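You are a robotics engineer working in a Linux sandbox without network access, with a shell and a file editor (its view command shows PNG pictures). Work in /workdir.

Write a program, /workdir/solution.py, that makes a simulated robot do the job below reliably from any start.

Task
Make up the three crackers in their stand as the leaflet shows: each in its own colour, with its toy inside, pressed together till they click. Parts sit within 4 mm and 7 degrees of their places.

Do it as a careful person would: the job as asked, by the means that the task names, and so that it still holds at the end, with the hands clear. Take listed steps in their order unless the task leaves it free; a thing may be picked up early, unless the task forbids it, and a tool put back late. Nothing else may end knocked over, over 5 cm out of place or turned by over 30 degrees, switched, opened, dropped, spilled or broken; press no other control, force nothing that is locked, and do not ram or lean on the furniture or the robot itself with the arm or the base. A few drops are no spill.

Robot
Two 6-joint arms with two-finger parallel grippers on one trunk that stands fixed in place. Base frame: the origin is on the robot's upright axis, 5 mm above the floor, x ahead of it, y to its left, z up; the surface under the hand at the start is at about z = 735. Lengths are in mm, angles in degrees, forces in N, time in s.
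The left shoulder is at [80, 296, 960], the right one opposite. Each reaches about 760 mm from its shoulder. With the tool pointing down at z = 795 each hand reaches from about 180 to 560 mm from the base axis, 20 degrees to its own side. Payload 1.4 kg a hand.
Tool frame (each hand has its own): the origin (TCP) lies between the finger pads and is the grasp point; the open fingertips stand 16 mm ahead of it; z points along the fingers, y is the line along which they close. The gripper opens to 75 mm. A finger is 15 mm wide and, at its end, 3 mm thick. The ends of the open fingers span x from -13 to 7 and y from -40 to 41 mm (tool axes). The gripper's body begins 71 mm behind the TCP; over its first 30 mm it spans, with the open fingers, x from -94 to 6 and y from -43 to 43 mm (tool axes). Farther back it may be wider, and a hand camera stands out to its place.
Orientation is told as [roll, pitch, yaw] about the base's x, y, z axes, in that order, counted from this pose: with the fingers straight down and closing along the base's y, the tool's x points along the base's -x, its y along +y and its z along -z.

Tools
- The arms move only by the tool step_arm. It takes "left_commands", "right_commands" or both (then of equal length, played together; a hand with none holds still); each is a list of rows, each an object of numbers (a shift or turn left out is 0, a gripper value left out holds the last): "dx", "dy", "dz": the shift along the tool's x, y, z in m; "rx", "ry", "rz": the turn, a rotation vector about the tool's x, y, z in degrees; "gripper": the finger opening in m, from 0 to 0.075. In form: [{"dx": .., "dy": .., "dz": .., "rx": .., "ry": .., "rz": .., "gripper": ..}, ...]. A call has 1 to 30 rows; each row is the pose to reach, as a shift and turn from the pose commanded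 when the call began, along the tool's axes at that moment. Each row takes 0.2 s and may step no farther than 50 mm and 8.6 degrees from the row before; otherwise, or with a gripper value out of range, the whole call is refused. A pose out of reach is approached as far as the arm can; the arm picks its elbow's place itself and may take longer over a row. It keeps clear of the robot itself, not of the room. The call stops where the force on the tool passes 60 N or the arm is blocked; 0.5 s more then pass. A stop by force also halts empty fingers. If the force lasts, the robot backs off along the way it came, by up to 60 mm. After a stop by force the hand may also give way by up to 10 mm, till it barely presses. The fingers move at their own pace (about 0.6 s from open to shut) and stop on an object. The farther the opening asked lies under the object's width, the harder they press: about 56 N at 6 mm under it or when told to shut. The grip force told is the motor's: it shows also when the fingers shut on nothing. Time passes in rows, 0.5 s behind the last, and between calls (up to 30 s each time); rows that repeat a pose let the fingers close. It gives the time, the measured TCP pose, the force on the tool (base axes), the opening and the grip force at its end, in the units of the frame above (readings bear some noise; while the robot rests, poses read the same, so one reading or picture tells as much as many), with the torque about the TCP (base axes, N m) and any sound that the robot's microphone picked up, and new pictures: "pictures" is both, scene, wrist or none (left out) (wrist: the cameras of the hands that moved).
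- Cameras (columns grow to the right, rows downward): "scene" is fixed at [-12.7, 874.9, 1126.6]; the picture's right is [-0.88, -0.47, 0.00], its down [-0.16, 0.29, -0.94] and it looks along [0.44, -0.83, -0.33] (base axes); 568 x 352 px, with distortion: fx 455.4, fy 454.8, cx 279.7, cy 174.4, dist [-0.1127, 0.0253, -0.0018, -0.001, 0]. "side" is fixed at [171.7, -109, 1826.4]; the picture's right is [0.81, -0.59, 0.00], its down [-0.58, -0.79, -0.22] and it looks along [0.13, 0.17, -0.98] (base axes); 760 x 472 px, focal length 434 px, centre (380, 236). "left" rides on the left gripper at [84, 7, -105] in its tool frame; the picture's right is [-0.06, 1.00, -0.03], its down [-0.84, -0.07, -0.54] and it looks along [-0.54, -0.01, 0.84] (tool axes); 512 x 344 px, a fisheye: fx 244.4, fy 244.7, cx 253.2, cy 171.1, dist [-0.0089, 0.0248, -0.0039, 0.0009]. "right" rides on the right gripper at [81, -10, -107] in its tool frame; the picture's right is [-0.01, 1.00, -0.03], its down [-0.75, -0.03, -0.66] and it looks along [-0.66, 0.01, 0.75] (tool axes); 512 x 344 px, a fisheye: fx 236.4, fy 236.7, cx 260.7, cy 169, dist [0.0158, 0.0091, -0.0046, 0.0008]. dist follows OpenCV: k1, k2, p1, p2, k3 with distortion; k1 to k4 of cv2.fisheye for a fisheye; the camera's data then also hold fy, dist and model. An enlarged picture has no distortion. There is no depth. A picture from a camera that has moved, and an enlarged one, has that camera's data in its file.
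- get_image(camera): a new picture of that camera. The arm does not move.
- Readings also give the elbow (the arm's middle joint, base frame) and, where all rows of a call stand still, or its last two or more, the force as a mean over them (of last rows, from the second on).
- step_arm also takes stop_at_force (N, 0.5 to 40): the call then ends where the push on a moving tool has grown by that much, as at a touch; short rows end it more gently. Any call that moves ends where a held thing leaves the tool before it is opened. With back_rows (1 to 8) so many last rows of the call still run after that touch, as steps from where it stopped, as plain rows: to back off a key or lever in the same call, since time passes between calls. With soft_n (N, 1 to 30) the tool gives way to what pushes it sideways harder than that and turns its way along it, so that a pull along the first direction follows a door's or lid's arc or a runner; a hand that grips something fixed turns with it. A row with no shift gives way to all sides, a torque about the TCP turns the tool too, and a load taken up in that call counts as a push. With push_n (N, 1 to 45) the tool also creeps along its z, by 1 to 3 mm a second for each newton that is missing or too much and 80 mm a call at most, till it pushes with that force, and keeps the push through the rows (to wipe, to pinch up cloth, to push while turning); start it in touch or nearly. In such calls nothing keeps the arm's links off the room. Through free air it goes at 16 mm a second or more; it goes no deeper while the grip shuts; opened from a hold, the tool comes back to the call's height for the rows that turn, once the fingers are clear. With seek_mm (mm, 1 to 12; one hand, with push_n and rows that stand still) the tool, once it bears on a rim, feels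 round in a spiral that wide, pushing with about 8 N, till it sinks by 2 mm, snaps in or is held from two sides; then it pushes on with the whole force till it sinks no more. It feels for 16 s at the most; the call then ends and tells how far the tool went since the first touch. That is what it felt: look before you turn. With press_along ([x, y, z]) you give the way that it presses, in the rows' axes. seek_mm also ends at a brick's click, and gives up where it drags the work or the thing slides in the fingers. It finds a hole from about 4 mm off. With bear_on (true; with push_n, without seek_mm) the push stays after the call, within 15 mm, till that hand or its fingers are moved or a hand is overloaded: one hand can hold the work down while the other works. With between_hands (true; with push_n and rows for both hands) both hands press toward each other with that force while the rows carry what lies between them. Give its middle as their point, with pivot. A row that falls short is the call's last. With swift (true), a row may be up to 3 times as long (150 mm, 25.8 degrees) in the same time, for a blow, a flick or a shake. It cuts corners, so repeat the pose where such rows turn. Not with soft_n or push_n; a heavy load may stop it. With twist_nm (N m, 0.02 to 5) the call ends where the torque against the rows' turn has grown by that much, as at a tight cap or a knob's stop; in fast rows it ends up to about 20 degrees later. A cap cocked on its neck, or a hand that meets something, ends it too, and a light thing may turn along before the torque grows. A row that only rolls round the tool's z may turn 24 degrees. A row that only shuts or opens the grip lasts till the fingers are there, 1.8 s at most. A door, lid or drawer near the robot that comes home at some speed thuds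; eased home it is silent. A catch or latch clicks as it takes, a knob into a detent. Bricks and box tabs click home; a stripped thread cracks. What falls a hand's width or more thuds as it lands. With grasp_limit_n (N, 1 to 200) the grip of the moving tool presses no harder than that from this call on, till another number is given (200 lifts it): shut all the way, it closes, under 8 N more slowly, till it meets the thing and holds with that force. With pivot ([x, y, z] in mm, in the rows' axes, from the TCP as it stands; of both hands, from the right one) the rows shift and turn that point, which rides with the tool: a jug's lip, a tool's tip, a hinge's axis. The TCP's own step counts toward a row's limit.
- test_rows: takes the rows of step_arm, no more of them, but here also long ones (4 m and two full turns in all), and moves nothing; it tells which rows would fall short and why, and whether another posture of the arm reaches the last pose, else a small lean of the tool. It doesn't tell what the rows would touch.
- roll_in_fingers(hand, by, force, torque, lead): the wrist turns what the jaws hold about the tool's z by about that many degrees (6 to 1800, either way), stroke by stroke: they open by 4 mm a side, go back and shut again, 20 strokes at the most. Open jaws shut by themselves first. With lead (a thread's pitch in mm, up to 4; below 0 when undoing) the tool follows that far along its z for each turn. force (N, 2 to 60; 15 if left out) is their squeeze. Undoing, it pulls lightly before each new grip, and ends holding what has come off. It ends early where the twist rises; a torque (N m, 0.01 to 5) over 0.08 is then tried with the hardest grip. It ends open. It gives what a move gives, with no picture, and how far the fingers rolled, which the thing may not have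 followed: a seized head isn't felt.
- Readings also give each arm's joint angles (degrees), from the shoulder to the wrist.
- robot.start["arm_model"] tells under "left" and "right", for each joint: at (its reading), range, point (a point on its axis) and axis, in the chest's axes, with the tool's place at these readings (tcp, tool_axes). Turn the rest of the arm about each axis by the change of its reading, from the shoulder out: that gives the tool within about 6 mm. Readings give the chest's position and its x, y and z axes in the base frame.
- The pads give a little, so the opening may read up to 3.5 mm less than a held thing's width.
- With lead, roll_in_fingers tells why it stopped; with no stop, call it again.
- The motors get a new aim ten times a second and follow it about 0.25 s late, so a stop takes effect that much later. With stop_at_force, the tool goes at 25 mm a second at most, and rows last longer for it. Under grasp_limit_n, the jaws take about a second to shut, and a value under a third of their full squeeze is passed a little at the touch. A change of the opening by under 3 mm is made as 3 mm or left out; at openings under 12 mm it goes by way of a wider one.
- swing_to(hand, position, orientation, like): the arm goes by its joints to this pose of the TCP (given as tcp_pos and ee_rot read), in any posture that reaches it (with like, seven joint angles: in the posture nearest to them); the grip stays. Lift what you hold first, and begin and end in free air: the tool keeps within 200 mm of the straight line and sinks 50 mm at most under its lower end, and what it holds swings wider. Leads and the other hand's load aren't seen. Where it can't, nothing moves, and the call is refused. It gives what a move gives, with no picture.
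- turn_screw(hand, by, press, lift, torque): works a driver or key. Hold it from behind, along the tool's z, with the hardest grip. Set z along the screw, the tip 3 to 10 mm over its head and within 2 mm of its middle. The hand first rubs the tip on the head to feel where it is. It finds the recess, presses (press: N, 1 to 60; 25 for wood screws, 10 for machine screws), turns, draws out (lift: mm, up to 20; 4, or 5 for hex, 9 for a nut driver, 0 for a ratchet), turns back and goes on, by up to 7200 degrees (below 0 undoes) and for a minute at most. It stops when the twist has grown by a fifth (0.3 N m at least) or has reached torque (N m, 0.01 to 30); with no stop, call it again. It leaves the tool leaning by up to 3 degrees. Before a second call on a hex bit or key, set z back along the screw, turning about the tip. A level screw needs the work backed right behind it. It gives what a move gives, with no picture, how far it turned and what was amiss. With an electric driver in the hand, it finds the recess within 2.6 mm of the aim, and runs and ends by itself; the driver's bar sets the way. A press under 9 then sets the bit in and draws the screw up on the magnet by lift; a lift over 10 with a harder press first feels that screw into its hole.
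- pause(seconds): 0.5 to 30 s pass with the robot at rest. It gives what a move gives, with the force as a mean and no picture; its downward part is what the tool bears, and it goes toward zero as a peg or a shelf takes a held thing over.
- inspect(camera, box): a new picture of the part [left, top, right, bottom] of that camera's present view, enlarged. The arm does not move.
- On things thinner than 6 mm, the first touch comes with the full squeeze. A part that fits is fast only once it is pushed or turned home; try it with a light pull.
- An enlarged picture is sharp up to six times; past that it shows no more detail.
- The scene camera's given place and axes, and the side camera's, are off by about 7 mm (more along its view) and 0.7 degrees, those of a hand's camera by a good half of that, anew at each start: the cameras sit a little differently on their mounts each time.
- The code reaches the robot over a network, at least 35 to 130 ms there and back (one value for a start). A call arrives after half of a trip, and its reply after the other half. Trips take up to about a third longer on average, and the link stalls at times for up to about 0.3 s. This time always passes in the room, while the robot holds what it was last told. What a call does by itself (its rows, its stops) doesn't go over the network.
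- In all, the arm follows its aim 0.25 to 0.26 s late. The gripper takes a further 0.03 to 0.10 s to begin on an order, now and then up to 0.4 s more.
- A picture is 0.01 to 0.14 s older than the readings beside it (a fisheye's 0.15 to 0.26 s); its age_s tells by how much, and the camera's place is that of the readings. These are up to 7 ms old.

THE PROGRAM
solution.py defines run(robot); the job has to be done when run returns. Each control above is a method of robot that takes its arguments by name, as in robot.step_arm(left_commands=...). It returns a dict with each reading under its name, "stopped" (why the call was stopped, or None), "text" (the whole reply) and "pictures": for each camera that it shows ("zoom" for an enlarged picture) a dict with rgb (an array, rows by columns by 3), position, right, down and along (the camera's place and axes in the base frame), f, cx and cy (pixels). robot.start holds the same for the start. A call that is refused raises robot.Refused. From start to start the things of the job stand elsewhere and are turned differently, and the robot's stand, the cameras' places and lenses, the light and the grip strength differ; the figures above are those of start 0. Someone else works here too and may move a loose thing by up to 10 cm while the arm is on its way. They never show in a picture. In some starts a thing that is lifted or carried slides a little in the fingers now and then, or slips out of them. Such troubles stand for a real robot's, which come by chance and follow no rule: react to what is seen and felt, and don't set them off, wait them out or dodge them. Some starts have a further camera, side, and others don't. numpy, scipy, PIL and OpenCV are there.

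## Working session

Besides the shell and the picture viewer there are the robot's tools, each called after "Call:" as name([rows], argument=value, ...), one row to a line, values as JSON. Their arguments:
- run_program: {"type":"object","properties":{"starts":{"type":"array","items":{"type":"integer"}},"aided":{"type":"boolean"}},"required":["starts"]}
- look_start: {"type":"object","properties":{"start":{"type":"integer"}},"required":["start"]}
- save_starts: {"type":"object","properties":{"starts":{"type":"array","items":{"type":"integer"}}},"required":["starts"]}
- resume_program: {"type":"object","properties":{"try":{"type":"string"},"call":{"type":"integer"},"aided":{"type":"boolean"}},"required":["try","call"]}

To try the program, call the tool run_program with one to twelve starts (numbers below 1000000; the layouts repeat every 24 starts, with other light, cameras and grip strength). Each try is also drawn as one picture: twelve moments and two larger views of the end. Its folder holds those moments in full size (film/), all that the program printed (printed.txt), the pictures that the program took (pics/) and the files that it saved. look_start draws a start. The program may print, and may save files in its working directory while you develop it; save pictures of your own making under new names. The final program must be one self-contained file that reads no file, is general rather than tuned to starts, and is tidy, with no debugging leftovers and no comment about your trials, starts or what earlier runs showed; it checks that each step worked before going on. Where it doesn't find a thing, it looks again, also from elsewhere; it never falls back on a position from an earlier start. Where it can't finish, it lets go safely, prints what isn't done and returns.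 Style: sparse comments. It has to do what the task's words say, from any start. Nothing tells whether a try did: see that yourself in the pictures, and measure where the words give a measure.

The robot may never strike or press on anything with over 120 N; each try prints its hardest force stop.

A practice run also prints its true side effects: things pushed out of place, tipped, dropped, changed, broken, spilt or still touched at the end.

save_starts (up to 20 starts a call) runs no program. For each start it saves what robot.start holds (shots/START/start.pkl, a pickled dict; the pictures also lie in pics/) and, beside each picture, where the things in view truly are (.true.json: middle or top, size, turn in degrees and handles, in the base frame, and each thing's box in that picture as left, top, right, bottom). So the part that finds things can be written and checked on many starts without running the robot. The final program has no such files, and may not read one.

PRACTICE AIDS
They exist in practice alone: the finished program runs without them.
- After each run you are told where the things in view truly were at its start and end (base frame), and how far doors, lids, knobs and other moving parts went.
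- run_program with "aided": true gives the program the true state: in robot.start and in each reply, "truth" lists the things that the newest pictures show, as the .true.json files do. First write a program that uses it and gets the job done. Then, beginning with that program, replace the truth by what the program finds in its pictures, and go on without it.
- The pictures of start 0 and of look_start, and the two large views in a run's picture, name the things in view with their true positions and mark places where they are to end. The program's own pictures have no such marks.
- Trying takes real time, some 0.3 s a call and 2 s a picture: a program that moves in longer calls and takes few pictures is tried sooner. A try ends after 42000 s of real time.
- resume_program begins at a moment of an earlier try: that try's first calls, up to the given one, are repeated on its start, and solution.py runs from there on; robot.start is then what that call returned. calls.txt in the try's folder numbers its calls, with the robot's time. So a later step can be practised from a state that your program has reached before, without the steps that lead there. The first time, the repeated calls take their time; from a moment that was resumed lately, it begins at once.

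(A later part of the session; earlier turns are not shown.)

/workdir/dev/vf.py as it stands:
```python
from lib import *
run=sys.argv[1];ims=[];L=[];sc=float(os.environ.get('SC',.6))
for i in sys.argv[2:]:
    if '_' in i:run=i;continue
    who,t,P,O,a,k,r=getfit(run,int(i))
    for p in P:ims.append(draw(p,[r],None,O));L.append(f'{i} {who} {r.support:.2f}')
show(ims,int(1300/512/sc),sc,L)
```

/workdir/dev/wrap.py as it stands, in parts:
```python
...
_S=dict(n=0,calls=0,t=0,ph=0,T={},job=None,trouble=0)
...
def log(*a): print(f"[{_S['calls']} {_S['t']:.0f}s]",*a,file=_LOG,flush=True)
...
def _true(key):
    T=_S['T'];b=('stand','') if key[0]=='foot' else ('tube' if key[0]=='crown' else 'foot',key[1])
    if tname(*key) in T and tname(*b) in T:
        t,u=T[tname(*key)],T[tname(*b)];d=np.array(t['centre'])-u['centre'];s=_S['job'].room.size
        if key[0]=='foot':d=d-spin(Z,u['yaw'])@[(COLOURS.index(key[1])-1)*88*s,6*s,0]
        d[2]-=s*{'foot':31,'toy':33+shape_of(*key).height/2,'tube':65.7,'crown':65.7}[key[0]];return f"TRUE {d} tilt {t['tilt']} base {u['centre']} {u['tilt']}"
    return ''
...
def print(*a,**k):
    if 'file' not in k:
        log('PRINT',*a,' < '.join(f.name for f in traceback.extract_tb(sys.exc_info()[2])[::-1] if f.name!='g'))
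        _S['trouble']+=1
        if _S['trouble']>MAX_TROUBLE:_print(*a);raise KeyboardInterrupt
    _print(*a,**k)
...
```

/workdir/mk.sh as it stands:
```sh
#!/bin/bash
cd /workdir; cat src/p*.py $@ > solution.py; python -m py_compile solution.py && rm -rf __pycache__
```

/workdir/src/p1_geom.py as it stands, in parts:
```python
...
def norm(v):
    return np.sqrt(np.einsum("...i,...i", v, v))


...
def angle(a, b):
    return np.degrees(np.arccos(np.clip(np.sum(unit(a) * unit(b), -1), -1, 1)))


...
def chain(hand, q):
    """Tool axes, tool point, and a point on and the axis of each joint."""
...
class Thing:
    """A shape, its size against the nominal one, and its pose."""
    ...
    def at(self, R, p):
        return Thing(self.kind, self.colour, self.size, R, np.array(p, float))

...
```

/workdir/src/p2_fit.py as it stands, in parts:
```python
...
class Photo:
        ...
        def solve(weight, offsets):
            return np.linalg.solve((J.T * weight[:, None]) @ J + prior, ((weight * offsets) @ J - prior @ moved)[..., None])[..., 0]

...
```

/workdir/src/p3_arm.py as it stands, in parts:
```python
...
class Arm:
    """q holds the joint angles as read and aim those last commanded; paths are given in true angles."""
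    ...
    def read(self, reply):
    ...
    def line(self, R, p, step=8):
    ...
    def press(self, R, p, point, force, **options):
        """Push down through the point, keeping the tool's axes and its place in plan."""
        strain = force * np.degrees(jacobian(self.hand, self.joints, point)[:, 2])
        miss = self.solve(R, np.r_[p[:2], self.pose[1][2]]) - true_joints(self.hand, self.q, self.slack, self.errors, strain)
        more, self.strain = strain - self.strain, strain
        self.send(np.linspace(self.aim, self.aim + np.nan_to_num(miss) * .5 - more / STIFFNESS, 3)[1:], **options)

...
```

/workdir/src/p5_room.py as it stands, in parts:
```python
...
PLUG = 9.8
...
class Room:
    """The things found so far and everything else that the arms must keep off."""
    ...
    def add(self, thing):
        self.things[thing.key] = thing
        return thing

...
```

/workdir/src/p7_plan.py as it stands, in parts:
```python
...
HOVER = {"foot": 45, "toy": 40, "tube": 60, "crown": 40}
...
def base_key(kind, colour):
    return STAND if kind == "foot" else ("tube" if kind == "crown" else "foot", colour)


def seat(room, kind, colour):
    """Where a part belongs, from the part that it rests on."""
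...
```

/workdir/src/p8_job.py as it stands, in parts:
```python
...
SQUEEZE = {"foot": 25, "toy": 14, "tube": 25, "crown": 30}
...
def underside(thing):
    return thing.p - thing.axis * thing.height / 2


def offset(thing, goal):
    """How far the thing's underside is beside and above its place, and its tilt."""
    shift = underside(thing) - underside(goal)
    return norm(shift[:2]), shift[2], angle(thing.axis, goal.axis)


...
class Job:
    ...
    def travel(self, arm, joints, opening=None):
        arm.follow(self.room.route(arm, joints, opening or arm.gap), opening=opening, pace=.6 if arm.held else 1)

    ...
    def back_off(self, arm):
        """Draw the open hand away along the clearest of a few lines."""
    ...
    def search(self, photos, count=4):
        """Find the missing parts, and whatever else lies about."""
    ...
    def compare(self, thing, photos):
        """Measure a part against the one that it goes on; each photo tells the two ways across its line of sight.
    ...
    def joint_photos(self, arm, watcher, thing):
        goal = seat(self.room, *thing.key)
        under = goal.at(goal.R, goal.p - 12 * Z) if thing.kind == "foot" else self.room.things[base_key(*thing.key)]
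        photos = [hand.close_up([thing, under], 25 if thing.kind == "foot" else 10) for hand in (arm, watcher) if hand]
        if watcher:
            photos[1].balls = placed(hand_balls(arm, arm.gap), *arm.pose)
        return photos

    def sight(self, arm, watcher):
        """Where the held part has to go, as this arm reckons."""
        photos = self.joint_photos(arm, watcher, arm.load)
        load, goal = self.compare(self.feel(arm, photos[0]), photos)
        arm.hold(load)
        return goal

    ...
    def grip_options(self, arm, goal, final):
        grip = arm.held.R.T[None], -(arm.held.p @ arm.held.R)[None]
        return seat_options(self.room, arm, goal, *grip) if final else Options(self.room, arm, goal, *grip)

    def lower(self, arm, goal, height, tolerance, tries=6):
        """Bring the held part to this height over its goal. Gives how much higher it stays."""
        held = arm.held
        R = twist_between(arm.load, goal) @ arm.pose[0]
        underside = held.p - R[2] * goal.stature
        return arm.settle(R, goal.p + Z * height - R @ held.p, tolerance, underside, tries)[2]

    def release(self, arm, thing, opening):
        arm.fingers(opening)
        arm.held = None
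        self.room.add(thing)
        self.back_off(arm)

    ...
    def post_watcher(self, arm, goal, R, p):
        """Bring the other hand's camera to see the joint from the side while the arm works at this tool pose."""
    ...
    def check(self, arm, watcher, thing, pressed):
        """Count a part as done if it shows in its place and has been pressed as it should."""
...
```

```bash
cd /workdir && grep -v "fit#" runs/012_start10/log.txt | sed -n '/GRASP.*tube/,$p' | sed 's/base \[[^]]*\]//' | grep -v lower | cut -c1-130| head -130
```

```text
[336 494s] == GRASP red tube left cost 5.6 final True lean 40 open 67
[347 526s]   grasped True gap 46.6 of 48.5 [-0.1  0.  -0.2]
[357 542s]   sight [ 8.5 60.   1. ] [-7.7 -1.5 60. ] TRUE [-7.  -2.  60.2] tilt 1  0 lean 49 watch [307.  22.  52.]
[362 546s]   sight [ 0.9 18.4  0.4] [-1.   0.3 18.4] TRUE [ 0.   0.  18.2] tilt 1  0 lean 50 watch [307.  22.  52.]
[381 565s]   press 3 [-0.  -0.7 -0.1] tilt 0.2 F [-1.  -0.1  7.6] gap 46.6 25.8
[382 566s]   press 6 [ 0.6 -0.3 -0.4] tilt 0.3 F [-2.2  3.  10.9] gap 46.6 25.3
[383 567s]   press 9 [ 1.1 -0.7 -0.6] tilt 0.4 F [-1.3  0.9 13.6] gap 46.6 25.2
[384 568s]   press 12 [ 1.6 -1.3 -1.2] tilt 0.5 F [-1.2  2.  15. ] gap 46.6 25.8
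[385 569s]   press 15 [ 1.7 -1.6 -1.3] tilt 0.5 F [ 0.   0.8 19.4] gap 46.4 31.0
[386 570s]   press 18 [ 1.3 -1.4 -1.9] tilt 0.4 F [ 0.4  1.2 21. ] gap 46.4 32.0
[387 571s]   press 21 [ -2.1  -4.3 -17.9] tilt 2.2 F [ 2.1 -0.2 17.6] gap 46.8 33.3
[388 572s]   press 13 [ -1.7  -2.2 -17.9] tilt 1.7 F [ 1.2 -0.6 12.1] gap 46.0 29.4
[389 573s]   press 6 [ -1.3  -0.1 -17.2] tilt 1.0 F [ 1.2 -0.2  5.2] gap 46.0 29.7
[390 574s]   press 0 [ -1.4   2.  -16.7] tilt 0.8 F [ 0.  -0.3  1.1] gap 46.0 29.7
[395 578s]   final [0.6 1.6 7.3]
[395 578s]   CHECK red tube False clicked False TRUE [2.  7.  4.2] tilt 10  0
[397 587s] STEP state9
[397 587s] == TAMP red tube
[414 609s]   press 3 [-2.4  2.6 -0.8] tilt 0.9 F [ 0.  -0.1 -0.1] gap 44.0 0.1
[415 610s]   press 6 [-3.7  5.1 -3.4] tilt 1.5 F [ 1.8 -1.5  0.5] gap 44.0 0.0
[416 611s]   press 9 [ -7.1   7.6 -12.9] tilt 3.0 F [0.4 0.  1.5] gap 44.0 0.0
[417 612s]   press 5 [ -2.7   2.6 -11.9] tilt 1.4 F [ 0.9 -1.1 -1.1] gap 44.0 0.0
[418 613s]   press 3 [ 3.6 -2.4 -8.1] tilt 0.8 F [-0.1  0.5 -0.5] gap 44.0 0.1
[419 614s]   press 0 [ 5.8 -4.2 -0.1] tilt 2.3 F [-0.4  1.  -1.1] gap 44.0 0.1
[424 617s]   final [0.1 1.7 0. ]
[424 617s]   CHECK red tube False clicked False TRUE [0.  0.  2.2] tilt 0  0
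[426 626s] STEP state10
[426 626s] == TAMP red tube
[436 641s]   press 3 [-0.4  0.1 -0.4] tilt 0.1 F [ 1.8 -0.7  4.3] gap 44.0 0.0
[437 642s]   press 6 [-0.5  0.1 -0.8] tilt 0.1 F [ 1.4 -1.2  7.9] gap 44.0 0.0
[438 643s]   press 9 [-0.7 -0.1 -1.3] tilt 0.2 F [ 1.  -1.3  8.3] gap 44.0 0.0
[439 644s]   press 12 [-1.9  1.  -2.3] tilt 0.5 F [-0.2  1.7 10.3] gap 44.0 0.1
[440 645s]   press 15 [-1.8  0.8 -2.3] tilt 0.5 F [ 0.1 -0.1 12.9] gap 44.0 0.1
[441 646s] SOUND heard: snap
[441 646s]   press 18 [-0.4 -0.2 -3.2] tilt 0.1 F [-1.1  0.8 15.8] gap 44.0 0.1
[442 647s]   press 11 [-0.4  0.1 -2.8] tilt 0.1 F [-0.8  0.4 10.3] gap 44.0 0.1
[443 648s]   press 5 [ 0.4 -0.4 -2.4] tilt 0.1 F [-0.3 -0.1  5.5] gap 44.0 0.1
[444 649s]   press 0 [ 0.4 -0.1 -1.6] tilt 0.2 F [ 0.4 -0.7  1.5] gap 44.0 0.0
[449 652s]   final [0.1 0.2 0.2]
[449 652s]   CHECK red tube True clicked True TRUE [0.  0.  0.2] tilt 0  0
[451 661s] STEP state11
[451 661s] == GRASP blue tube left cost 7.0 final True lean 41 open 60
[459 681s]   grasped True gap 45.9 of 48.5 [-0.9 -0.1 -0.1]
[469 698s]   sight [ 4.8 54.6  1.7] [-3.6  0.4 54.6] TRUE [-4.   1.  54.2] tilt 2  0 lean 48 watch [331.  16.  86.]
[474 702s]   sight [ 1.3 17.5  0.3] [-1.   0.3 17.5] TRUE [-1.   1.  17.2] tilt 0  0 lean 50 watch [331.  16.  86.]
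[503 729s]   sight [ 1.5 17.4  1.2] [ 0.1  0.9 17.4] TRUE [ 0.   1.  17.2] tilt 1  0 lean 50 watch [331.  16.  86.]
[530 756s]   press 3 [-0.2 -0.3 -0.2] tilt 0.2 F [ 0.  -0.8  3.3] gap 45.8 26.3
[531 757s]   press 6 [ 0.2 -0.6 -0.9] tilt 0.2 F [0.  1.4 8.4] gap 45.8 26.2
[532 758s]   press 9 [ 0.5 -1.6 -0.6] tilt 0.5 F [-0.3 -0.4  9.6] gap 45.8 25.7
[533 759s]   press 12 [ 0.7 -1.8 -1.3] tilt 0.6 F [-0.3 -1.7 13.3] gap 45.8 26.8
[534 760s]   press 15 [ 0.7 -1.6 -1.4] tilt 0.6 F [-0.1 -2.  16.1] gap 45.5 30.6
[535 760s]   press 18 [ 0.5 -2.3 -1.8] tilt 0.7 F [-0.4 -1.5 16.8] gap 45.5 30.9
[536 762s]   press 21 [ 0.1 -1.6 -3.8] tilt 0.5 F [ 0.3  0.4 19.4] gap 45.5 31.7
[537 762s]   press 24 [-0.2 -1.6 -4.3] tilt 0.5 F [-1.2  0.4 22.9] gap 43.7 34.4
[538 763s]   press 27 [-1.6 -0.8 -8.7] tilt 0.6 F [-0.6 -2.6 24.7] gap 43.3 41.8
[539 764s]   press 16 [-1.7  0.2 -2.6] tilt 0.4 F [ 0.  -1.7 16.4] gap 43.2 41.3
[540 765s]   press 8 [-1.4  1.4 -2. ] tilt 0.1 F [-1.   1.5  7.7] gap 43.2 41.4
[541 766s]   press 0 [-1.5  2.2 -1.1] tilt 0.3 F [-1.  -1.4 -0.4] gap 43.2 41.4
[546 770s]   final [0.2 1.8 2.6]
[546 770s]   CHECK blue tube False clicked False TRUE [-1.   1.   1.2] tilt 3  0
[548 781s] STEP state12
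[548 781s] == TAMP blue tube
[567 806s]   press 3 [-0.5  0.  -0.2] tilt 0.2 F [ 0.7 -0.4  6.2] gap 45.1 0.6
[568 807s]   press 6 [-1.4  1.8 -0.8] tilt 0.8 F [-0.5  0.5  8.1] gap 45.2 0.9
[569 808s]   press 9 [-1.6  2.8 -1.3] tilt 1.1 F [-1.3 -0.2 10.6] gap 45.2 0.4
[570 809s]   press 12 [-1.8  3.  -1.4] tilt 1.2 F [-1.   0.3 13.4] gap 45.2 1.2
[571 810s]   press 15 [-2.2  3.1 -1.3] tilt 1.3 F [-0.8 -0.8 16. ] gap 45.2 1.0
[572 811s]   press 18 [-2.6  3.3 -1.9] tilt 1.4 F [-2.1  1.1 19.9] gap 45.2 1.1
[573 812s]   press 21 [-3.9  2.9 -3.7] tilt 1.6 F [-1.   0.2 23.2] gap 45.3 1.7
[574 813s]   press 24 [-4.7  2.8 -6.7] tilt 1.9 F [-0.7  1.1 23.3] gap 43.5 6.5
[575 814s] SOUND heard: snap
[575 814s]   press 27 [-5.3  2.4 -7.7] tilt 1.8 F [-2.1  1.  26.8] gap 43.5 6.2
[576 815s]   press 16 [ 0.3  3.4 -1.9] tilt 1.2 F [-2.9  0.4 18.8] gap 43.5 5.5
[577 816s]   press 8 [ 2.8 -3.9 -0.1] tilt 1.7 F [-0.6  1.3 13.7] gap 42.5 1.2
[578 817s]   press 0 [ 2.9 -4.4  0. ] tilt 1.8 F [-2.5  0.6  7.8] gap 42.4 0.9
[579 819s] SOUND heard: pop
[583 820s]   final [0.3 1.4 2.5]
[583 820s]   CHECK blue tube True clicked True TRUE [-1.   1.   1.2] tilt 2  0
[585 830s] STEP state13
[585 830s] == GRASP green tube left cost 5.8 final True lean 40 open 67
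[594 846s]   grasped True gap 46.6 of 48.5 [-1.5 -0.5  0.6]
[604 863s]   sight [ 7.4 56.6  1.7] [-6.   1.1 56.6] TRUE [-7.   1.  56.2] tilt 2  0 lean 48 watch [340.  10.  54.]
[615 873s]   sight [ 1.  18.3  0.1] [-0.  -1.  18.3] TRUE [-1.  -1.  18.2] tilt 0  0 lean 50 watch [341.  10.  53.]
[637 895s]   press 3 [ 0.7 -0.3 -0.6] tilt 0.4 F [-1.8  0.6  5.8] gap 46.6 25.4
[638 896s]   press 6 [ 0.9 -0.7 -0.8] tilt 0.4 F [-0.7  2.3  7.5] gap 46.6 26.1
[639 897s]   press 9 [ 1.  -0.9 -0.7] tilt 0.4 F [ 0.2  1.2 11.2] gap 46.6 25.6
[640 898s]   press 12 [ 1.2 -1.4 -1.2] tilt 0.5 F [-0.3  1.8 14.1] gap 46.6 25.4
[641 899s]   press 15 [ 1.  -1.2 -1.4] tilt 0.4 F [ 0.4 -1.4 16.4] gap 46.2 30.3
[642 900s]   press 18 [ 1.2 -1.4 -1.6] tilt 0.4 F [ 0.1  0.9 18.1] gap 46.2 29.8
[643 901s] SOUND heard: snap
[643 901s]   press 21 [ 0.6 -0.7 -3.7] tilt 0.1 F [ 0.7  0.2 19.5] gap 46.2 29.8
[644 902s]   press 13 [ 1.  -1.  -1.8] tilt 0.3 F [ 1.  -0.7 15.1] gap 46.2 30.1
[645 903s]   press 6 [ 0.5 -0.5 -1.6] tilt 0.2 F [ 0.5 -0.2  8.9] gap 46.1 30.3
[646 904s]   press 0 [ 0.3  0.2 -1. ] tilt 0.2 F [ 0.5 -1.4  3.9] gap 46.1 30.3
[651 908s]   final [0.3 0.4 0.2]
[651 908s]   CHECK green tube True clicked True TRUE [0.  0.  0.2] tilt 0  0
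[653 918s] STEP state14
[653 918s] == GRASP green crown right cost 6.8 final True lean 42 open 67
[662 936s]   grasped True gap 47.9 of 48.5 [ 0.6 -0.3  0. ]
[672 956s]   sight [ 4.6 36.6  1.3] [-3.8  0.3 36.6] TRUE [-4.   0.  37.2] tilt 1  0 lean 46 watch [274.  22. 125.]
[678 960s]   sight [ 1.1 17.6  0.4] [-0.3 -0.9 17.6] TRUE [-1.  -1.  18.2] tilt 0  0 lean 47 watch [274.  22. 124.]
[693 975s]   press 3 [ 0.4 -0.   0.3] tilt 0.3 F [ 0.6 -0.5  5. ] gap 47.5 26.6
[694 976s]   press 6 [ 0.6 -0.3  0.1] tilt 0.5 F [-0.3  1.6  8.8] gap 47.5 26.6
[695 977s]   press 9 [ 0.5 -0.6  0.2] tilt 0.6 F [-0.6  0.2 10.1] gap 47.5 26.2
[696 978s]   press 12 [ 0.4 -0.8  0.5] tilt 0.5 F [ 0.2  0.2 11.4] gap 47.5 25.8
[697 979s]   press 15 [-0.2 -0.8  0.4] tilt 0.6 F [ 0.  -1.8 13.8] gap 47.4 33.1
[698 980s] SOUND heard: snap
[698 980s]   press 18 [-0.5 -0.1 -3.2] tilt 0.4 F [ 0.4 -0.8 16.1] gap 47.4 32.1
[699 981s]   press 11 [-0.7  0.1 -3.9] tilt 0.5 F [ 0.9 -0.3 11.2] gap 47.3 32.2
[700 982s]   press 5 [-0.9 -0.2 -4.1] tilt 0.6 F [-0.6 -0.2  5.2] gap 47.3 32.4
[701 983s]   press 0 [-1.1 -0.1 -4. ] tilt 0.8 F [-0.2  2.2  1.7] gap 47.3 31.5
[706 987s]   final [ 0.2 -0.2  0.2]
[706 987s]   CHECK green crown True clicked True TRUE [0.  0.  0.2] tilt 0  0
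[709 999s] STEP state15
[709 999s] == GRASP blue crown right cost 10.9 final True lean 21 open 67
[720 1016s]   grasped True gap 47.2 of 48.5 [ 0.   0.1 -0.4]
[730 1033s]   sight [ 5.2 37.1  1.7] [ 3.1 -3.1 37.1] TRUE [ 2.  -1.  37.2] tilt 2  3 lean 68 watch [256.  15.  75.]
[737 1039s]   sight [ 1.7 15.9  0.8] [ 0.2  1.7 15.9] TRUE [-1.   3.  16.2] tilt 1  3 lean 70 watch [255.  14.  77.]
[756 1056s]   sight [ 1.4 18.2  0.3] [ 1.2 -0.1 18.2] TRUE [ 0.   1.  19.2] tilt 0  3 lean 70 watch [255.  14.  77.]
[769 1069s]   press 3 [-1.2  0.  -0.4] tilt 0.2 F [-0.7  0.1  5.8] gap 47.2 25.6
[770 1070s]   press 6 [-1.1  0.   0.2] tilt 0.3 F [-1.  -0.5  9.4] gap 47.2 25.8
[771 1071s]   press 9 [-0.5 -0.1  0.7] tilt 0.2 F [-0.2  0.2 11.8] gap 47.2 26.0
[772 1072s]   press 12 [-0.1 -0.   0.7] tilt 0.3 F [-0.7  1.3 14.5] gap 47.2 25.8
[773 1073s]   press 15 [ 0.2 -0.1  1. ] tilt 0.4 F [-0.8  0.8 17.2] gap 47.1 32.0
[774 1074s]   press 18 [ 0.1 -0.1  1.2] tilt 0.2 F [-0.7  0.6 19.4] gap 47.1 32.7
[775 1075s]   press 21 [ 0.4 -0.2  1.3] tilt 0.3 F [-0.2  0.5 22.9] gap 47.1 33.0
[776 1076s]   press 24 [-1.  -0.   0.4] tilt 0.6 F [ 0.   0.8 24.6] gap 47.0 42.9
[777 1078s] STOPPED stopped in row 2 (right hand): the arm was blocked; the commanded pose is now the measured one
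[778 1078s] PRINT Looking again: the right arm was stopped: stopped in row 2 (right hand): the arm was blocked; the commanded pose
[782 1086s]   SET DOWN None state16
```

```bash
cd /workdir
grep -n "fit#" runs/012_start10/log.txt | awk -F'[][ ]' '$2>=392 && $2<=450 || $2>=540 && $2<=585' | cut -c1-120; grep "lower" runs/012_start3/log.txt | tail -9;  grep "lower" runs/012_start10/log.txt | awk -F'[][ ]' '$2>=362 && $2<=381 || $2>=474 && $2<=530'
```

```text
236:[395 578s]    fit#120 compare red tube n1 s0.57 d[-1.6  6.   5.6] a7.0 tilt7.0
237:[395 578s]    fit#121 compare red foot n1 s0.93 d[-0.1 -0.1  0.2] a0.1 tilt0.3
238:[395 578s]    fit#122 compare red tube n1 s0.96 d[-3.7  2.7 -1.5] a0.6 tilt0.6
239:[395 578s]    fit#123 compare red foot n1 s0.94 d[-0.8  1.1 -1.6] a0.1 tilt0.3
244:[401 597s]    fit#124 tamp red tube n1 s0.94 d[2.8 3.  0.2] a2.6 tilt9.9
245:[407 602s]    fit#125 tamp red tube n1 s0.95 d[-0.6 -0.3  1. ] a0.4 tilt10.0
252:[424 617s]    fit#126 compare red tube n1 s0.99 d[ 0.2 -0.3  0.7] a0.1 tilt0.1
253:[424 617s]    fit#127 compare red foot n1 s0.88 d[-0.3 -0.2 -0.2] a0.0 tilt0.2
254:[424 617s]    fit#128 compare red tube n1 s0.96 d[-0.4  2.1  0.1] a0.4 tilt0.4
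255:[424 617s]    fit#129 compare red foot n1 s0.87 d[-1.1  0.9 -1.3] a0.0 tilt0.2
260:[430 635s]    fit#130 tamp red tube n1 s0.99 d[ 0.6  0.6 -1.5] a0.2 tilt0.1
261:[433 638s]    fit#131 tamp red tube n1 s0.98 d[ 0.4 -0.5  0.6] a0.0 tilt0.1
272:[449 652s]    fit#132 compare red tube n1 s0.97 d[ 0.5  0.5 -0.1] a0.2 tilt0.2
273:[449 652s]    fit#133 compare red foot n1 s0.90 d[0.3 0.8 0.2] a0.0 tilt0.1
274:[449 652s]    fit#134 compare red tube n1 s0.96 d[ 0.7  2.7 -1.6] a0.2 tilt0.2
275:[449 652s]    fit#135 compare red foot n1 s0.85 d[-0.4  1.2 -1.4] a0.0 tilt0.2
329:[546 770s]    fit#153 compare blue tube n1 s0.74 d[ 4.1 -0.6 -0.6] a3.3 tilt3.3
330:[546 770s]    fit#154 compare blue foot n1 s0.58 d[ 0.8 -0.4  0. ] a0.0 tilt0.2
331:[546 770s]    fit#155 compare blue tube n1 s0.86 d[-4.4  2.7  0.9] a2.5 tilt2.5
332:[546 770s]    fit#156 compare blue foot n1 s0.72 d[ 0.7  0.6 -0.4] a0.0 tilt0.2
337:[552 791s]    fit#157 tamp blue tube n1 s0.72 d[ 2.5  1.1 -3. ] a1.0 tilt3.2
338:[560 799s]    fit#158 tamp blue tube n1 s0.80 d[-0.4  0.7  0.1] a0.3 tilt3.1
353:[583 820s]    fit#159 compare blue tube n1 s0.77 d[ 3.   1.2 -3.6] a2.6 tilt2.6
354:[583 820s]    fit#160 compare blue foot n1 s0.72 d[ 2.1 -2.3 -0.2] a0.0 tilt0.2
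355:[583 820s]    fit#161 compare blue tube n1 s0.89 d[ 4.2 -3.9 -1. ] a2.2 tilt2.2
356:[583 820s]    fit#162 compare blue foot n1 s0.69 d[ 1.7 -0.1 -1.1] a0.1 tilt0.3
[666 998s]   lower -0.8 [1.7 1.1 0.7] F [1.  0.2 0.3]
[697 1051s]   lower 30.0 [ 0.6 28.8  0.6] F [ 1.  -1.1 -0.4]
[698 1052s]   lower 17.6 [ 0.6 16.2  0.7] F [ 0.  -0.3  0.7]
[706 1059s]   lower 13.1 [ 0.3 13.1  0.2] F [-0.7  0.3 -0.8]
[709 1062s]   lower 11.4 [ 0.2 10.6  0.2] F [ 0.1  0.4 -1.5]
[710 1063s]   lower 9.3 [0.5 9.4 0.2] F [-0.1 -0.2  1.2]
[713 1067s]   lower 7.3 [0.7 8.4 0.4] F [ 1.2  0.3 -1.2]
[716 1070s]   lower 5.3 [0.9 7.9 0.5] F [ 0.8 -0.2  1.6]
[719 1073s]   lower 3.3 [1.2 7.5 1.1] F [-0.2  0.5  3.7]
[365 550s]   lower 13.1 [ 0.1 12.7  0.1] F [-2.1  3.2 -0.2]
[368 553s]   lower 11.4 [ 1.  12.5  0.2] F [-1.   0.7 -0.5]
[371 556s]   lower 9.3 [1.  9.6 0.2] F [ 0.3 -0.2 -1.9]
[374 559s]   lower 7.3 [1.  8.4 0.3] F [ 0.6 -1.9  3.8]
[377 562s]   lower 5.3 [1.3 7.8 0.4] F [ 0.6 -1.4  4.5]
[380 564s]   lower 3.3 [2.4 6.6 0.7] F [-2.   1.2  6. ]
[482 710s]   lower 13.1 [ 1.  12.4  0.2] F [ 0.4 -0.5  0.3]
[485 713s]   lower 11.4 [ 1.7 12.6  0.4] F [0.4 0.  0.4]
[488 716s]   lower 9.3 [ 1.9 11.5  0.5] F [ 1.3 -1.5  1.6]
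[491 719s]   lower 7.3 [ 2.5 10.2  0.6] F [-1.5  3.   3.2]
[494 722s]   lower 5.3 [3.3 9.9 0.9] F [0.1 0.7 5. ]
[500 728s]   lower 17.6 [ 3.  16.8  0.8] F [ 1.6 -3.2 -0.9]
[511 737s]   lower 13.1 [ 0.3 10.1  0.1] F [ 0.2  0.9 -0.8]
[513 739s]   lower 11.4 [ 0.5 11.2  0.1] F [ 0.7 -0.1 -1.2]
[516 742s]   lower 9.3 [0.8 8.1 0.2] F [-0.1 -0.7  1.4]
[519 745s]   lower 7.3 [0.8 7.6 0.1] F [ 1.  -0.6 -0.8]
[522 748s]   lower 5.3 [0.5 5.9 0. ] F [ 2.1 -3.5 -1.7]
[525 751s]   lower 3.3 [0.5 1.3 0.1] F [-0.3  1.7 -0.8]
[526 752s]   lower 1.2 [0.4 1.5 0.1] F [-1.4  2.6 -0.7]
[529 755s]   lower -0.8 [1.2 0.6 0.2] F [ 0.1 -1.2  2.8]
```

```bash
cd /workdir && sed -n '/GRASP green tube/,$p' runs/012_start7/log.txt | cut -c1-200 | head -40
```

```text
[361 530s] == GRASP green tube left cost 6.4 final True lean 40 open 61
[364 546s]    fit#108 grasp green tube n1 s0.94 d[ 0.  -0.1  1. ] a0.5 tilt90.2
[368 552s]   grasped True gap 40.9 of 43.0 [-0.4  0.3  0.4]
[371 555s]    fit#109 feel green tube n1 s0.73 d[ 0.1  0.2 -3.6] a1.1 tilt89.2
[378 572s]    fit#110 feel green tube n1 s0.75 d[ 0.3  1.8 -0.7] a2.0 tilt2.2
[378 572s]    fit#111 compare green tube n1 s0.74 d[ 0.   0.2 -0. ] a0.1 tilt2.3
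[378 572s]    fit#112 compare green foot n1 s0.86 d[-0.2  0.4  0.8] a0.0 tilt0.0
[378 572s]    fit#113 compare green tube n1 s0.87 d[ 1.1  0.6 -0.5] a1.1 tilt1.2
[378 572s]    fit#114 compare green foot n1 s0.81 d[ 1.6 -1.2 -1.4] a0.1 tilt0.1
[378 572s]   sight [ 6.4 56.3  1.4] [-0.8  5.4 56.3] TRUE [-2.   5.  56.3] tilt 1 base [458.0, 133.0, 786.0] 0 lean 48 watch [253.  15. 107.]
[380 574s]   lower 50.0 [ 1.1 48.1  0.2] F [ 1.  -0.1  0.1]
[383 578s]   lower 16.4 [ 0.6 16.7  0.2] F [-1.2 -0.1  0.9]
[386 579s]    fit#115 feel green tube n1 s0.81 d[ 0.2 -0.5  0. ] a0.7 tilt0.8
[386 579s]    fit#116 compare green tube n1 s0.78 d[0. 0. 0.] a0.1 tilt0.7
[386 579s]    fit#117 compare green foot n1 s0.88 d[-0.3  2.   0.6] a0.1 tilt0.1
[386 579s]    fit#118 compare green tube n1 s0.88 d[ 1.2 -0.1 -0.6] a1.0 tilt0.3
[386 579s]    fit#119 compare green foot n1 s0.90 d[ 1.  -0.4 -1.1] a0.1 tilt0.1
[386 579s]   sight [ 0.9 16.5  0.1] [ 0.8 -0.3 16.5] TRUE [ 0.  -1.  16.3] tilt 0 base [458.0, 133.0, 786.0] 0 lean 50 watch [253.  15. 108.]
[394 587s]   lower 11.9 [ 0.8 12.4  0.3] F [-1.1 -0.3 -1.1]
[397 590s]   lower 10.2 [0.6 9.3 0. ] F [-1.3 -0.8 -1. ]
[399 592s]   lower 8.0 [0.3 8.1 0. ] F [ 0.  -0.9  0.7]
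[402 594s]   lower 5.8 [1.  7.2 0.1] F [1.8 0.  1.5]
[405 598s]   lower 3.6 [3.  6.3 0.9] F [-1.7  0.6  4.5]
[408 600s]   lower 1.4 [2.5 5.9 0.8] F [-1.3 -0.2  6.2]
[409 601s]   press 3 [0.6 0.1 0. ] tilt 0.2 F [-0.6  0.1  8.8] gap 40.9 24.1
[410 602s]   press 6 [ 0.6 -0.3  0.7] tilt 0.2 F [-1.  -0.8 12.4] gap 40.9 23.7
[411 603s]   press 9 [ 1.1 -0.7  1.1] tilt 0.3 F [-1.3 -0.3 14.4] gap 40.9 24.0
[412 604s]   press 12 [ 1.6 -1.   1.2] tilt 0.4 F [-0.6  0.8 18.2] gap 40.9 24.3
[413 605s]   press 15 [ 0.3 -0.9  0.8] tilt 0.4 F [-0.8  0.1 20.6] gap 40.7 29.6
[414 606s]   press 18 [-0.9 -0.9 -0.6] tilt 0.4 F [-2.6 -0.4 23.6] gap 40.7 29.4
[415 607s]   press 21 [-1.1 -1.  -2.6] tilt 0.6 F [ 0.8 -0.1 26.7] gap 40.7 29.5
[416 609s]   press 24 [ -2.1   3.2 -12.3] tilt 1.4 F [ 0.3  0.1 25.5] gap 38.2 35.3
[417 610s]   press 14 [ 0.1  3.1 -8.7] tilt 1.2 F [-0.7  0.4 18.3] gap 38.2 35.8
[418 610s]   press 7 [ 0.3  3.2 -9.5] tilt 1.3 F [-1.   1.  12.4] gap 38.2 36.1
[419 612s]   press 0 [-0.1  3.3 -9.9] tilt 1.2 F [-0.9  1.   3.8] gap 38.2 36.1
[424 616s]    fit#120 compare green tube n1 s0.14 d[ 1.4  1.  -3.8] a0.2 tilt0.2
[424 616s]    fit#121 compare green foot n1 s0.23 d[1.  0.2 0.1] a0.0 tilt0.1
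[424 616s]    fit#122 compare green tube n1 s0.20 d[-1.5 -2.9 -3.5] a1.1 tilt1.1
[424 616s]    fit#123 compare green foot n1 s0.92 d[ 1.4 -0.7 -0.7] a0.1 tilt0.1
[424 616s] PRINT Looking again: the green tube and the green foot do not show together. compare < check < place < step < work
```

```bash
cd /workdir/dev && SC=.62 python vf.py 012_start7 116 118 120 122 012_start10 120 122 125 131 153 155 158 161
```

```text
(no output)
```

View /workdir/view/m.png

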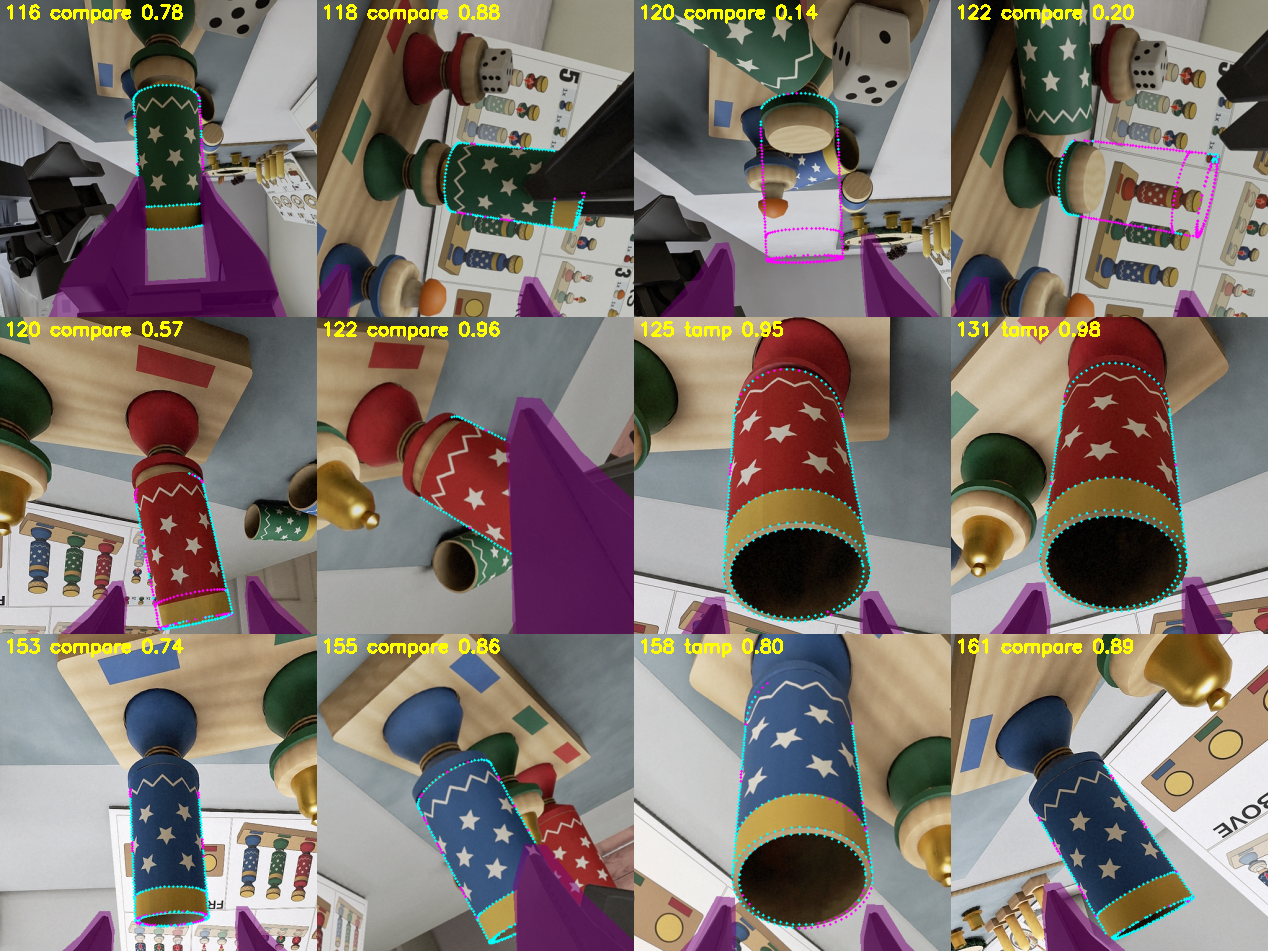

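```bash
cd /workdir && cat > res.sh <<'E'
#!/bin/bash
# res.sh RUN STATE [extra files]: dev solution that goes on from a saved state
cd /workdir; run=$1; n=$2; shift 2
python - $run $n <<'P' > /tmp/resume.py
import sys,base64,re
run,n=sys.argv[1],int(sys.argv[2]);b=base64.b64encode(open(f'runs/{run}/state{n:02d}.pkl','rb').read())
call=re.search(rf'\[(\d+) \d+s\] STEP state{n}\n',open(f'runs/{run}/log.txt').read()).group(1);print('call',call,file=sys.stderr)
print(f'''
import base64
_S['calls']={call}
def _init(s,robot):
    d=pickle.loads(base64.b64decode({b}));s.robot=robot;s.arms=[]
    for v in d['arms']:
        a=Arm.__new__(Arm);a.__dict__.update(v);a.robot=robot;a.lens=robot.get_image(camera=a.hand)['pictures'][a.hand];a.reply=robot.start;s.arms.append(a)
    s.room=Room(s.arms);s.room.__dict__.update(d['room']);[s.room.add(Thing(*t)) for t in d['things']];s.done=d['done']
Job.__init__=_init;Job.first_survey=lambda s:None
''')
P
./mk.sh dev/wrap.py /tmp/resume.py $@
E
chmod +x res.sh
cat > dev/x2.py <<'E'
def _place(self, arm):
    room, kind, key = self.room, arm.held.kind, arm.held.key
    options = self.grip_options(arm, seat(room, *key), True)
    R, p, depth = options.R[0], options.p[0], PLUG * room.size
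    watcher = self.post_watcher(arm, options.thing, R, p)
    self.travel(arm, arm.solve(R, p + Z * HOVER[kind]))
    goal = self.sight(arm, watcher)
    self.lower(arm, goal, HOVER[kind] - 10, 1.5)
    self.lower(arm, goal, depth + 7, 1)
    goal = self.sight(arm, watcher)
    offs=[(0,0)]*6+[(1,0),(-1,0),(0,1),(0,-1),(1.6,0),(-1.6,0),(0,1.6),(0,-1.6)]+[(0,0)]*8
    for i,o in enumerate(offs):
        g=goal.at(goal.R,goal.p+[*o,0]);log('TRIAL',i,o)
        self.lower(arm, g, depth + 2, .4, 10)
        lag=arm.lag.copy();R,p=arm.pose;h=offset(arm.load,g)[1]
        arm.line(R,p-Z*(h-1),1.5);log('  down',underside(arm.load)-underside(goal),arm.force)
        arm.lag=lag.copy()
        ph=self.joint_photos(arm,watcher,arm.load);base=room.things[base_key(*key)]
        a,b=self.compare(arm.load,ph);room.add(base);log('  SEEN',underside(a)-underside(b),_true(key))
        if i>=14 and offset(a,b)[1]<4:break
        arm.line(R,p+Z*3,2);arm.lag=lag
        goal = self.sight(arm, watcher)
    self.lower(arm,goal,-.8,1,1)
    self.release(arm, goal, options.opening[0])
    self.check(arm, watcher, goal, False)
Job.place=_place
def _press(self,arm,point,way):
    (R,p)=arm.pose
    log('lean',angle(R[:,2],-Z),arm.q)
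    try:
        for force in range(3,49,3):
            arm.press(R,p,point,force);log('     cmd-q',arm.aim-arm.q,norm(chain(arm.hand,arm.aim)[1]-chain(arm.hand,arm.q)[1]))
        for share in .6,.3,0:arm.press(R,p,point,force*share)
    except Trouble as e:log(e,arm.reply['text'])
    self.back_off(arm);raise KeyboardInterrupt
Job.press_home=_press
SQUEEZE['tube']=15
E
grep STEP runs/012_start7/log.txt; ./res.sh 012_start7 8 dev/x2.py
```

```text
[64 124s] STEP state2
[115 195s] STEP state3
[165 264s] STEP state4
[226 347s] STEP state5
[272 407s] STEP state6
[317 472s] STEP state7
[361 530s] STEP state8
[483 717s] STEP state10
[564 849s] STEP state12
[652 1009s] STEP state14call 361
```

Call:
resume_program(try="012_start7", call=361, aided=true)

```text
start 7: the program ran to its end; ended at 809 s after 270 calls; force stops 0; side effects: none; picture: runs/013_start7/film.png
truly, at the start (base frame, mm): cracker stand middle [452.0, 134.0, 756.0], turned -103.0 degrees; red cracker foot middle [437.0, -184.0, 778.0], turned -163.0 degrees; wooden die middle [383.0, -66.0, 757.0], turned 58.0 degrees; green cracker foot middle [286.0, 291.0, 778.0], turned -5.0 degrees; little brass bell middle [461.0, -95.0, 760.0], turned 169.0 degrees; blue cracker foot middle [281.0, 120.0, 778.0], turned -167.0 degrees; toy toadstool middle [370.0, -132.0, 760.0], turned 96.0 degrees; red cracker tube middle [245.0, 427.0, 768.0], turned -34.0 degrees; red cracker crown middle [476.0, 360.0, 768.0], turned -53.0 degrees; green cracker tube middle [318.0, 149.0, 768.0], turned -166.0 degrees; green cracker crown middle [408.0, 506.0, 768.0], turned -127.0 degrees; blue cracker tube middle [484.0, -25.0, 768.0], turned 137.0 degrees; blue cracker crown middle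 [550.0, -140.0, 768.0], turned 4.0 degrees; cracker board middle [401.0, 152.0, 742.0], turned -83.0 degrees; brass candle cup middle [607.0, -374.0, 762.0], turned -82.0 degrees; brass candle cup middle [639.0, -471.0, 762.0], turned -113.0 degrees
truly, at the end (base frame, mm): cracker stand middle [453.0, 134.0, 756.0], turned -103.0 degrees; red cracker foot middle [477.0, 215.0, 786.0], turned -85.0 degrees; wooden die middle [477.0, 215.0, 827.0], turned -103.0 degrees; green cracker foot middle [459.0, 133.0, 786.0], turned -115.0 degrees; little brass bell middle [459.0, 133.0, 831.0], turned 176.0 degrees; blue cracker foot middle [440.0, 51.0, 786.0], turned 131.0 degrees; toy toadstool middle [440.0, 51.0, 830.0], turned 154.0 degrees; red cracker tube middle [244.0, 427.0, 768.0], turned -34.0 degrees; red cracker crown middle [476.0, 360.0, 768.0], turned -53.0 degrees; green cracker tube middle [459.0, 133.0, 849.0], turned 127.0 degrees; green cracker crown middle [408.0, 506.0, 768.0], turned -127.0 degrees; blue cracker tube middle [484.0, -25.0, 768.0], turned 137.0 degrees; blue cracker crown middle [550.0, -140.0, 768.0], turned 4.0 degrees; cracker board middle [401.0, 152.0, 742.0], turned -83.0 degrees; cracker leaflet middle [722.0, 143.0, 871.0], turned -77.0 degrees
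boardInterrupt
                       ^^^^^^^^^^^^^^^^^^^^^^^
KeyboardInterrupt
```

```bash
cd /workdir && grep -v "fit#\|sight\|lower" runs/013_start7/log.txt | sed 's/^\[[^]]*\] *//; s/base \[\([0-9]*\).0, \([0-9]*\).0, [^]]*\]/b\1,\2/' | awk '/^TRIAL|^down|^press/{printf "%s ",$0;next}{print}' | sed '/Traceback/,$d' | cut -c1-200
```

```text
STEP state1
== GRASP green tube left cost 6.4 final True lean 40 open 61
grasped True gap 41.6 of 43.0 [-0.6  0.4  0.6]
TRIAL 0 (0, 0) down [-0.   0.4  1.1] [-0.1 -0.7  1.7] SEEN [ 0.2 -0.1  1.6] TRUE [1.  0.  1.3] tilt 0 b457,133 0
TRIAL 1 (0, 0) down [-0.4  0.5  1. ] [ 0.2 -0.1  0.4] SEEN [-0.3 -0.4  1.9] TRUE [0.  0.  1.3] tilt 0 b457,133 0
TRIAL 2 (0, 0) down [0.4 0.2 0.9] [-1.3  0.4  1.7] SEEN [ 0.2 -0.   1.6] TRUE [1.  0.  1.3] tilt 0 b457,133 0
TRIAL 3 (0, 0) down [ 0.2 -0.1  1.1] [0.9 0.1 1.9] SEEN [-0.  -0.2  1.9] TRUE [ 0.  -1.   1.3] tilt 0 b458,133 0
TRIAL 4 (0, 0) down [ 0.  -0.2  1.6] [ 0.6 -0.4  1.3] SEEN [-0.2 -0.3  2.1] TRUE [ 1.  -1.   1.3] tilt 1 b457,133 0
TRIAL 5 (0, 0) down [-0.3  0.1  0.7] [ 0.4 -0.9  1.2] SEEN [ 0.1 -0.1  1.8] TRUE [0.  0.  1.3] tilt 0 b457,133 0
TRIAL 6 (1, 0) down [0.6 0.7 1.1] [-0.8  0.2  2.6] SEEN [0.4 0.  1.5] TRUE [0.  0.  1.3] tilt 0 b458,133 0
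TRIAL 7 (-1, 0) down [0.3 0.5 1.2] [ 1.3 -1.2  2.7] SEEN [ 0.  -0.3  1.7] TRUE [0.  0.  1.3] tilt 0 b458,133 0
TRIAL 8 (0, 1) down [0.4 0.7 0.7] [-1.  -0.5  1.5] SEEN [ 0.3 -0.   1.6] TRUE [0.  0.  1.3] tilt 0 b458,133 0
TRIAL 9 (0, -1) down [-0.  -0.5  2.4] [ 0.3 -0.4  1. ] SEEN [ 0.1 -0.4  3. ] TRUE [ 0.  -1.   2.3] tilt 0 b458,133 0
TRIAL 10 (1.6, 0) down [0.3 0.5 1.8] [0.6 0.5 0.6] SEEN [ 0.1 -0.   2.2] TRUE [0.  0.  1.3] tilt 1 b458,133 0
TRIAL 11 (-1.6, 0) down [ 2.4 -0.2  8.9] [-1.4 -0.4  2.7] SEEN [ 1.2 -2.   9.8] TRUE [ 1.  -1.   9.3] tilt 1 b458,133 0
TRIAL 12 (0, 1.6) down [0.6 1.2 3.3] [ 0.9 -0.3  0.9] SEEN [0.4 0.4 4.4] TRUE [1.  0.  3.3] tilt 0 b458,134 0
TRIAL 13 (0, -1.6) down [ 2.1 -1.4  8.9] [-1.6  0.1  3. ] SEEN [ 1.2 -1.9 10.1] TRUE [ 2.  -2.   9.3] tilt 0 b458,134 0
TRIAL 14 (0, 0) down [-0.   0.5  1.9] [-0.6 -0.4  1.6] SEEN [0.3 0.  2.5] TRUE [0.  1.  2.3] tilt 0 b458,133 0
final [0.3 1.5 0.2]
CHECK green tube False clicked False TRUE [0.  0.  1.3] tilt 0 b459,133 0
STEP state2
== TAMP green tube
lean 20.367934281576307 [-21.9  28.1  85.7  47.    2.3   4.7]
press 3 [ 0.4 -0.3 -1.1] tilt 0.2 F [-2.2  1.4  3.9] gap 38.9 0.5 cmd-q [ 0.2  1.5  0.8  0.6  0.1 -0. ] 17.006059069404063
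press 6 [ 0.6 -0.2 -0.9] tilt 0.2 F [ 0.  -0.3  7.4] gap 38.9 0.2 cmd-q [ 0.2  2.3  1.5  1.2 -0.   0. ] 28.523431934025684
press 9 [ 0.7  0.  -0.8] tilt 0.1 F [-1.4  0.8  9.2] gap 38.9 0.2 cmd-q [ 0.2  3.1  2.2  1.8 -0.  -0.1] 39.819808284616215
press 12 [ 1.  -0.4 -0.8] tilt 0.2 F [-2.6  0.5 13.7] gap 38.9 0.1 cmd-q [ 0.2  3.9  2.9  2.4 -0.2 -0. ] 51.206750472852036
press 15 [ 1.3 -0.2 -0.7] tilt 0.2 F [-0.5  0.  16.8] gap 38.9 0.2 cmd-q [ 0.2  4.7  3.6  3.  -0.2 -0.1] 62.13168867370407
SOUND heard: snap
press 18 [ 1.6 -0.4 -1.2] tilt 0.4 F [ 0.6 -0.3 20.8] gap 38.9 0.1 cmd-q [ 0.2  5.5  4.   4.  -0.2 -0. ] 72.91663179826843
press 21 [ 0.2  0.2 -2.1] tilt 0.1 F [-0.4  0.5 21.6] gap 38.9 0.0 cmd-q [ 0.1  6.4  4.5  4.7 -0.3 -0. ] 82.22365119963442
press 24 [-0.4  0.7 -3. ] tilt 0.2 F [-0.7 -0.5 24.6] gap 38.9 0.1 cmd-q [ 0.3  7.2  5.   5.2 -0.3 -0.1] 91.4913307296936
press 27 [-1.2  0.9 -6.3] tilt 0.7 F [-1.3 -0.4 25. ] gap 38.9 0.4 cmd-q [ 0.2  7.6  5.6  5.7 -0.3 -0. ] 98.61246477009789
press 30 [-0.9  0.9 -6.4] tilt 0.3 F [-0.3  0.  30.6] gap 38.9 0.2 cmd-q [ 0.2  8.6  6.   6.2 -0.4 -0.1] 108.15854169922505
press 33 [-0.9  1.  -6.1] tilt 0.3 F [-0.5  0.2 31.4] gap 38.9 0.2 cmd-q [ 0.1  9.4  6.7  6.7 -0.3 -0.1] 118.60625913179962
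press 36 [-0.4  0.8 -5.8] tilt 0.2 F [ 0.2 -1.  36. ] gap 38.9 0.2 cmd-q [ 0.1 10.3  7.4  7.2 -0.4 -0.2] 128.89373092051932
press 39 [-0.1  0.5 -5.6] tilt 0.1 F [-0.1 -0.2 37.2] gap 38.9 0.0 cmd-q [ 0.  11.2  8.   7.9 -0.4 -0.2] 138.95558660573383
press 42 [-0.   0.6 -5.6] tilt 0.0 F [-0.1  0.1 40.4] gap 38.9 0.1 cmd-q [ 0.  12.1  8.5  8.6 -0.4 -0.3] 148.53137478106765
press 45 [-0.   0.3 -5.5] tilt 0.1 F [-1.9  0.8 42.4] gap 38.9 0.1 cmd-q [-0.1 12.9  9.1  9.2 -0.6 -0.3] 158.0487449821245
press 48 [ 0.2  0.5 -5.2] tilt 0.1 F [-0.4 -0.7 45.9] gap 38.9 0.1 cmd-q [-0.  13.9  9.7  9.8 -0.5 -0.3] 167.49269610046156
```

```bash
cd /workdir
grep -v "fit#\|sight\|lower" runs/013_start7/log.txt | sed -n '/press 48/,/Traceback/p' | cut -c1-600; grep -n "fit#" runs/013_start7/log.txt | tail -2; ls runs/013_start7/film
```

```text
[627 804s]   press 48 [ 0.2  0.5 -5.2] tilt 0.1 F [-0.4 -0.7 45.9] gap 38.9 0.1
[627 804s]      cmd-q [-0.  13.9  9.7  9.8 -0.5 -0.3] 167.49269610046156
[628 805s]   press 29 [-0.6  0.1 -6.6] tilt 0.1 F [-0.2  0.1 28.5] gap 38.9 0.0
[629 806s]   press 14 [ 1.4 -1.  -1.8] tilt 0.7 F [-2.3  0.4 15.4] gap 38.9 0.4
[630 807s]   press 0 [-0.2 -0.5 -2.4] tilt 0.2 F [-3.1  1.5  0.8] gap 38.9 0.3
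[631 809s] Traceback (most recent call last):
233:[603 781s]    fit#146 tamp green tube n1 s0.95 d[-0.4 -0.3 -0.3] a0.2 tilt0.1
234:[610 787s]    fit#147 tamp green tube n1 s0.94 d[ 0.  -0.2  0.5] a0.1 tilt0.1
00_0s.png
01_23s.png
02_45s.png
03_112s.png
04_156s.png
05_195s.png
06_244s.png
07_309s.png
08_389s.png
09_544s.png
10_669s.png
11_809s.png
```

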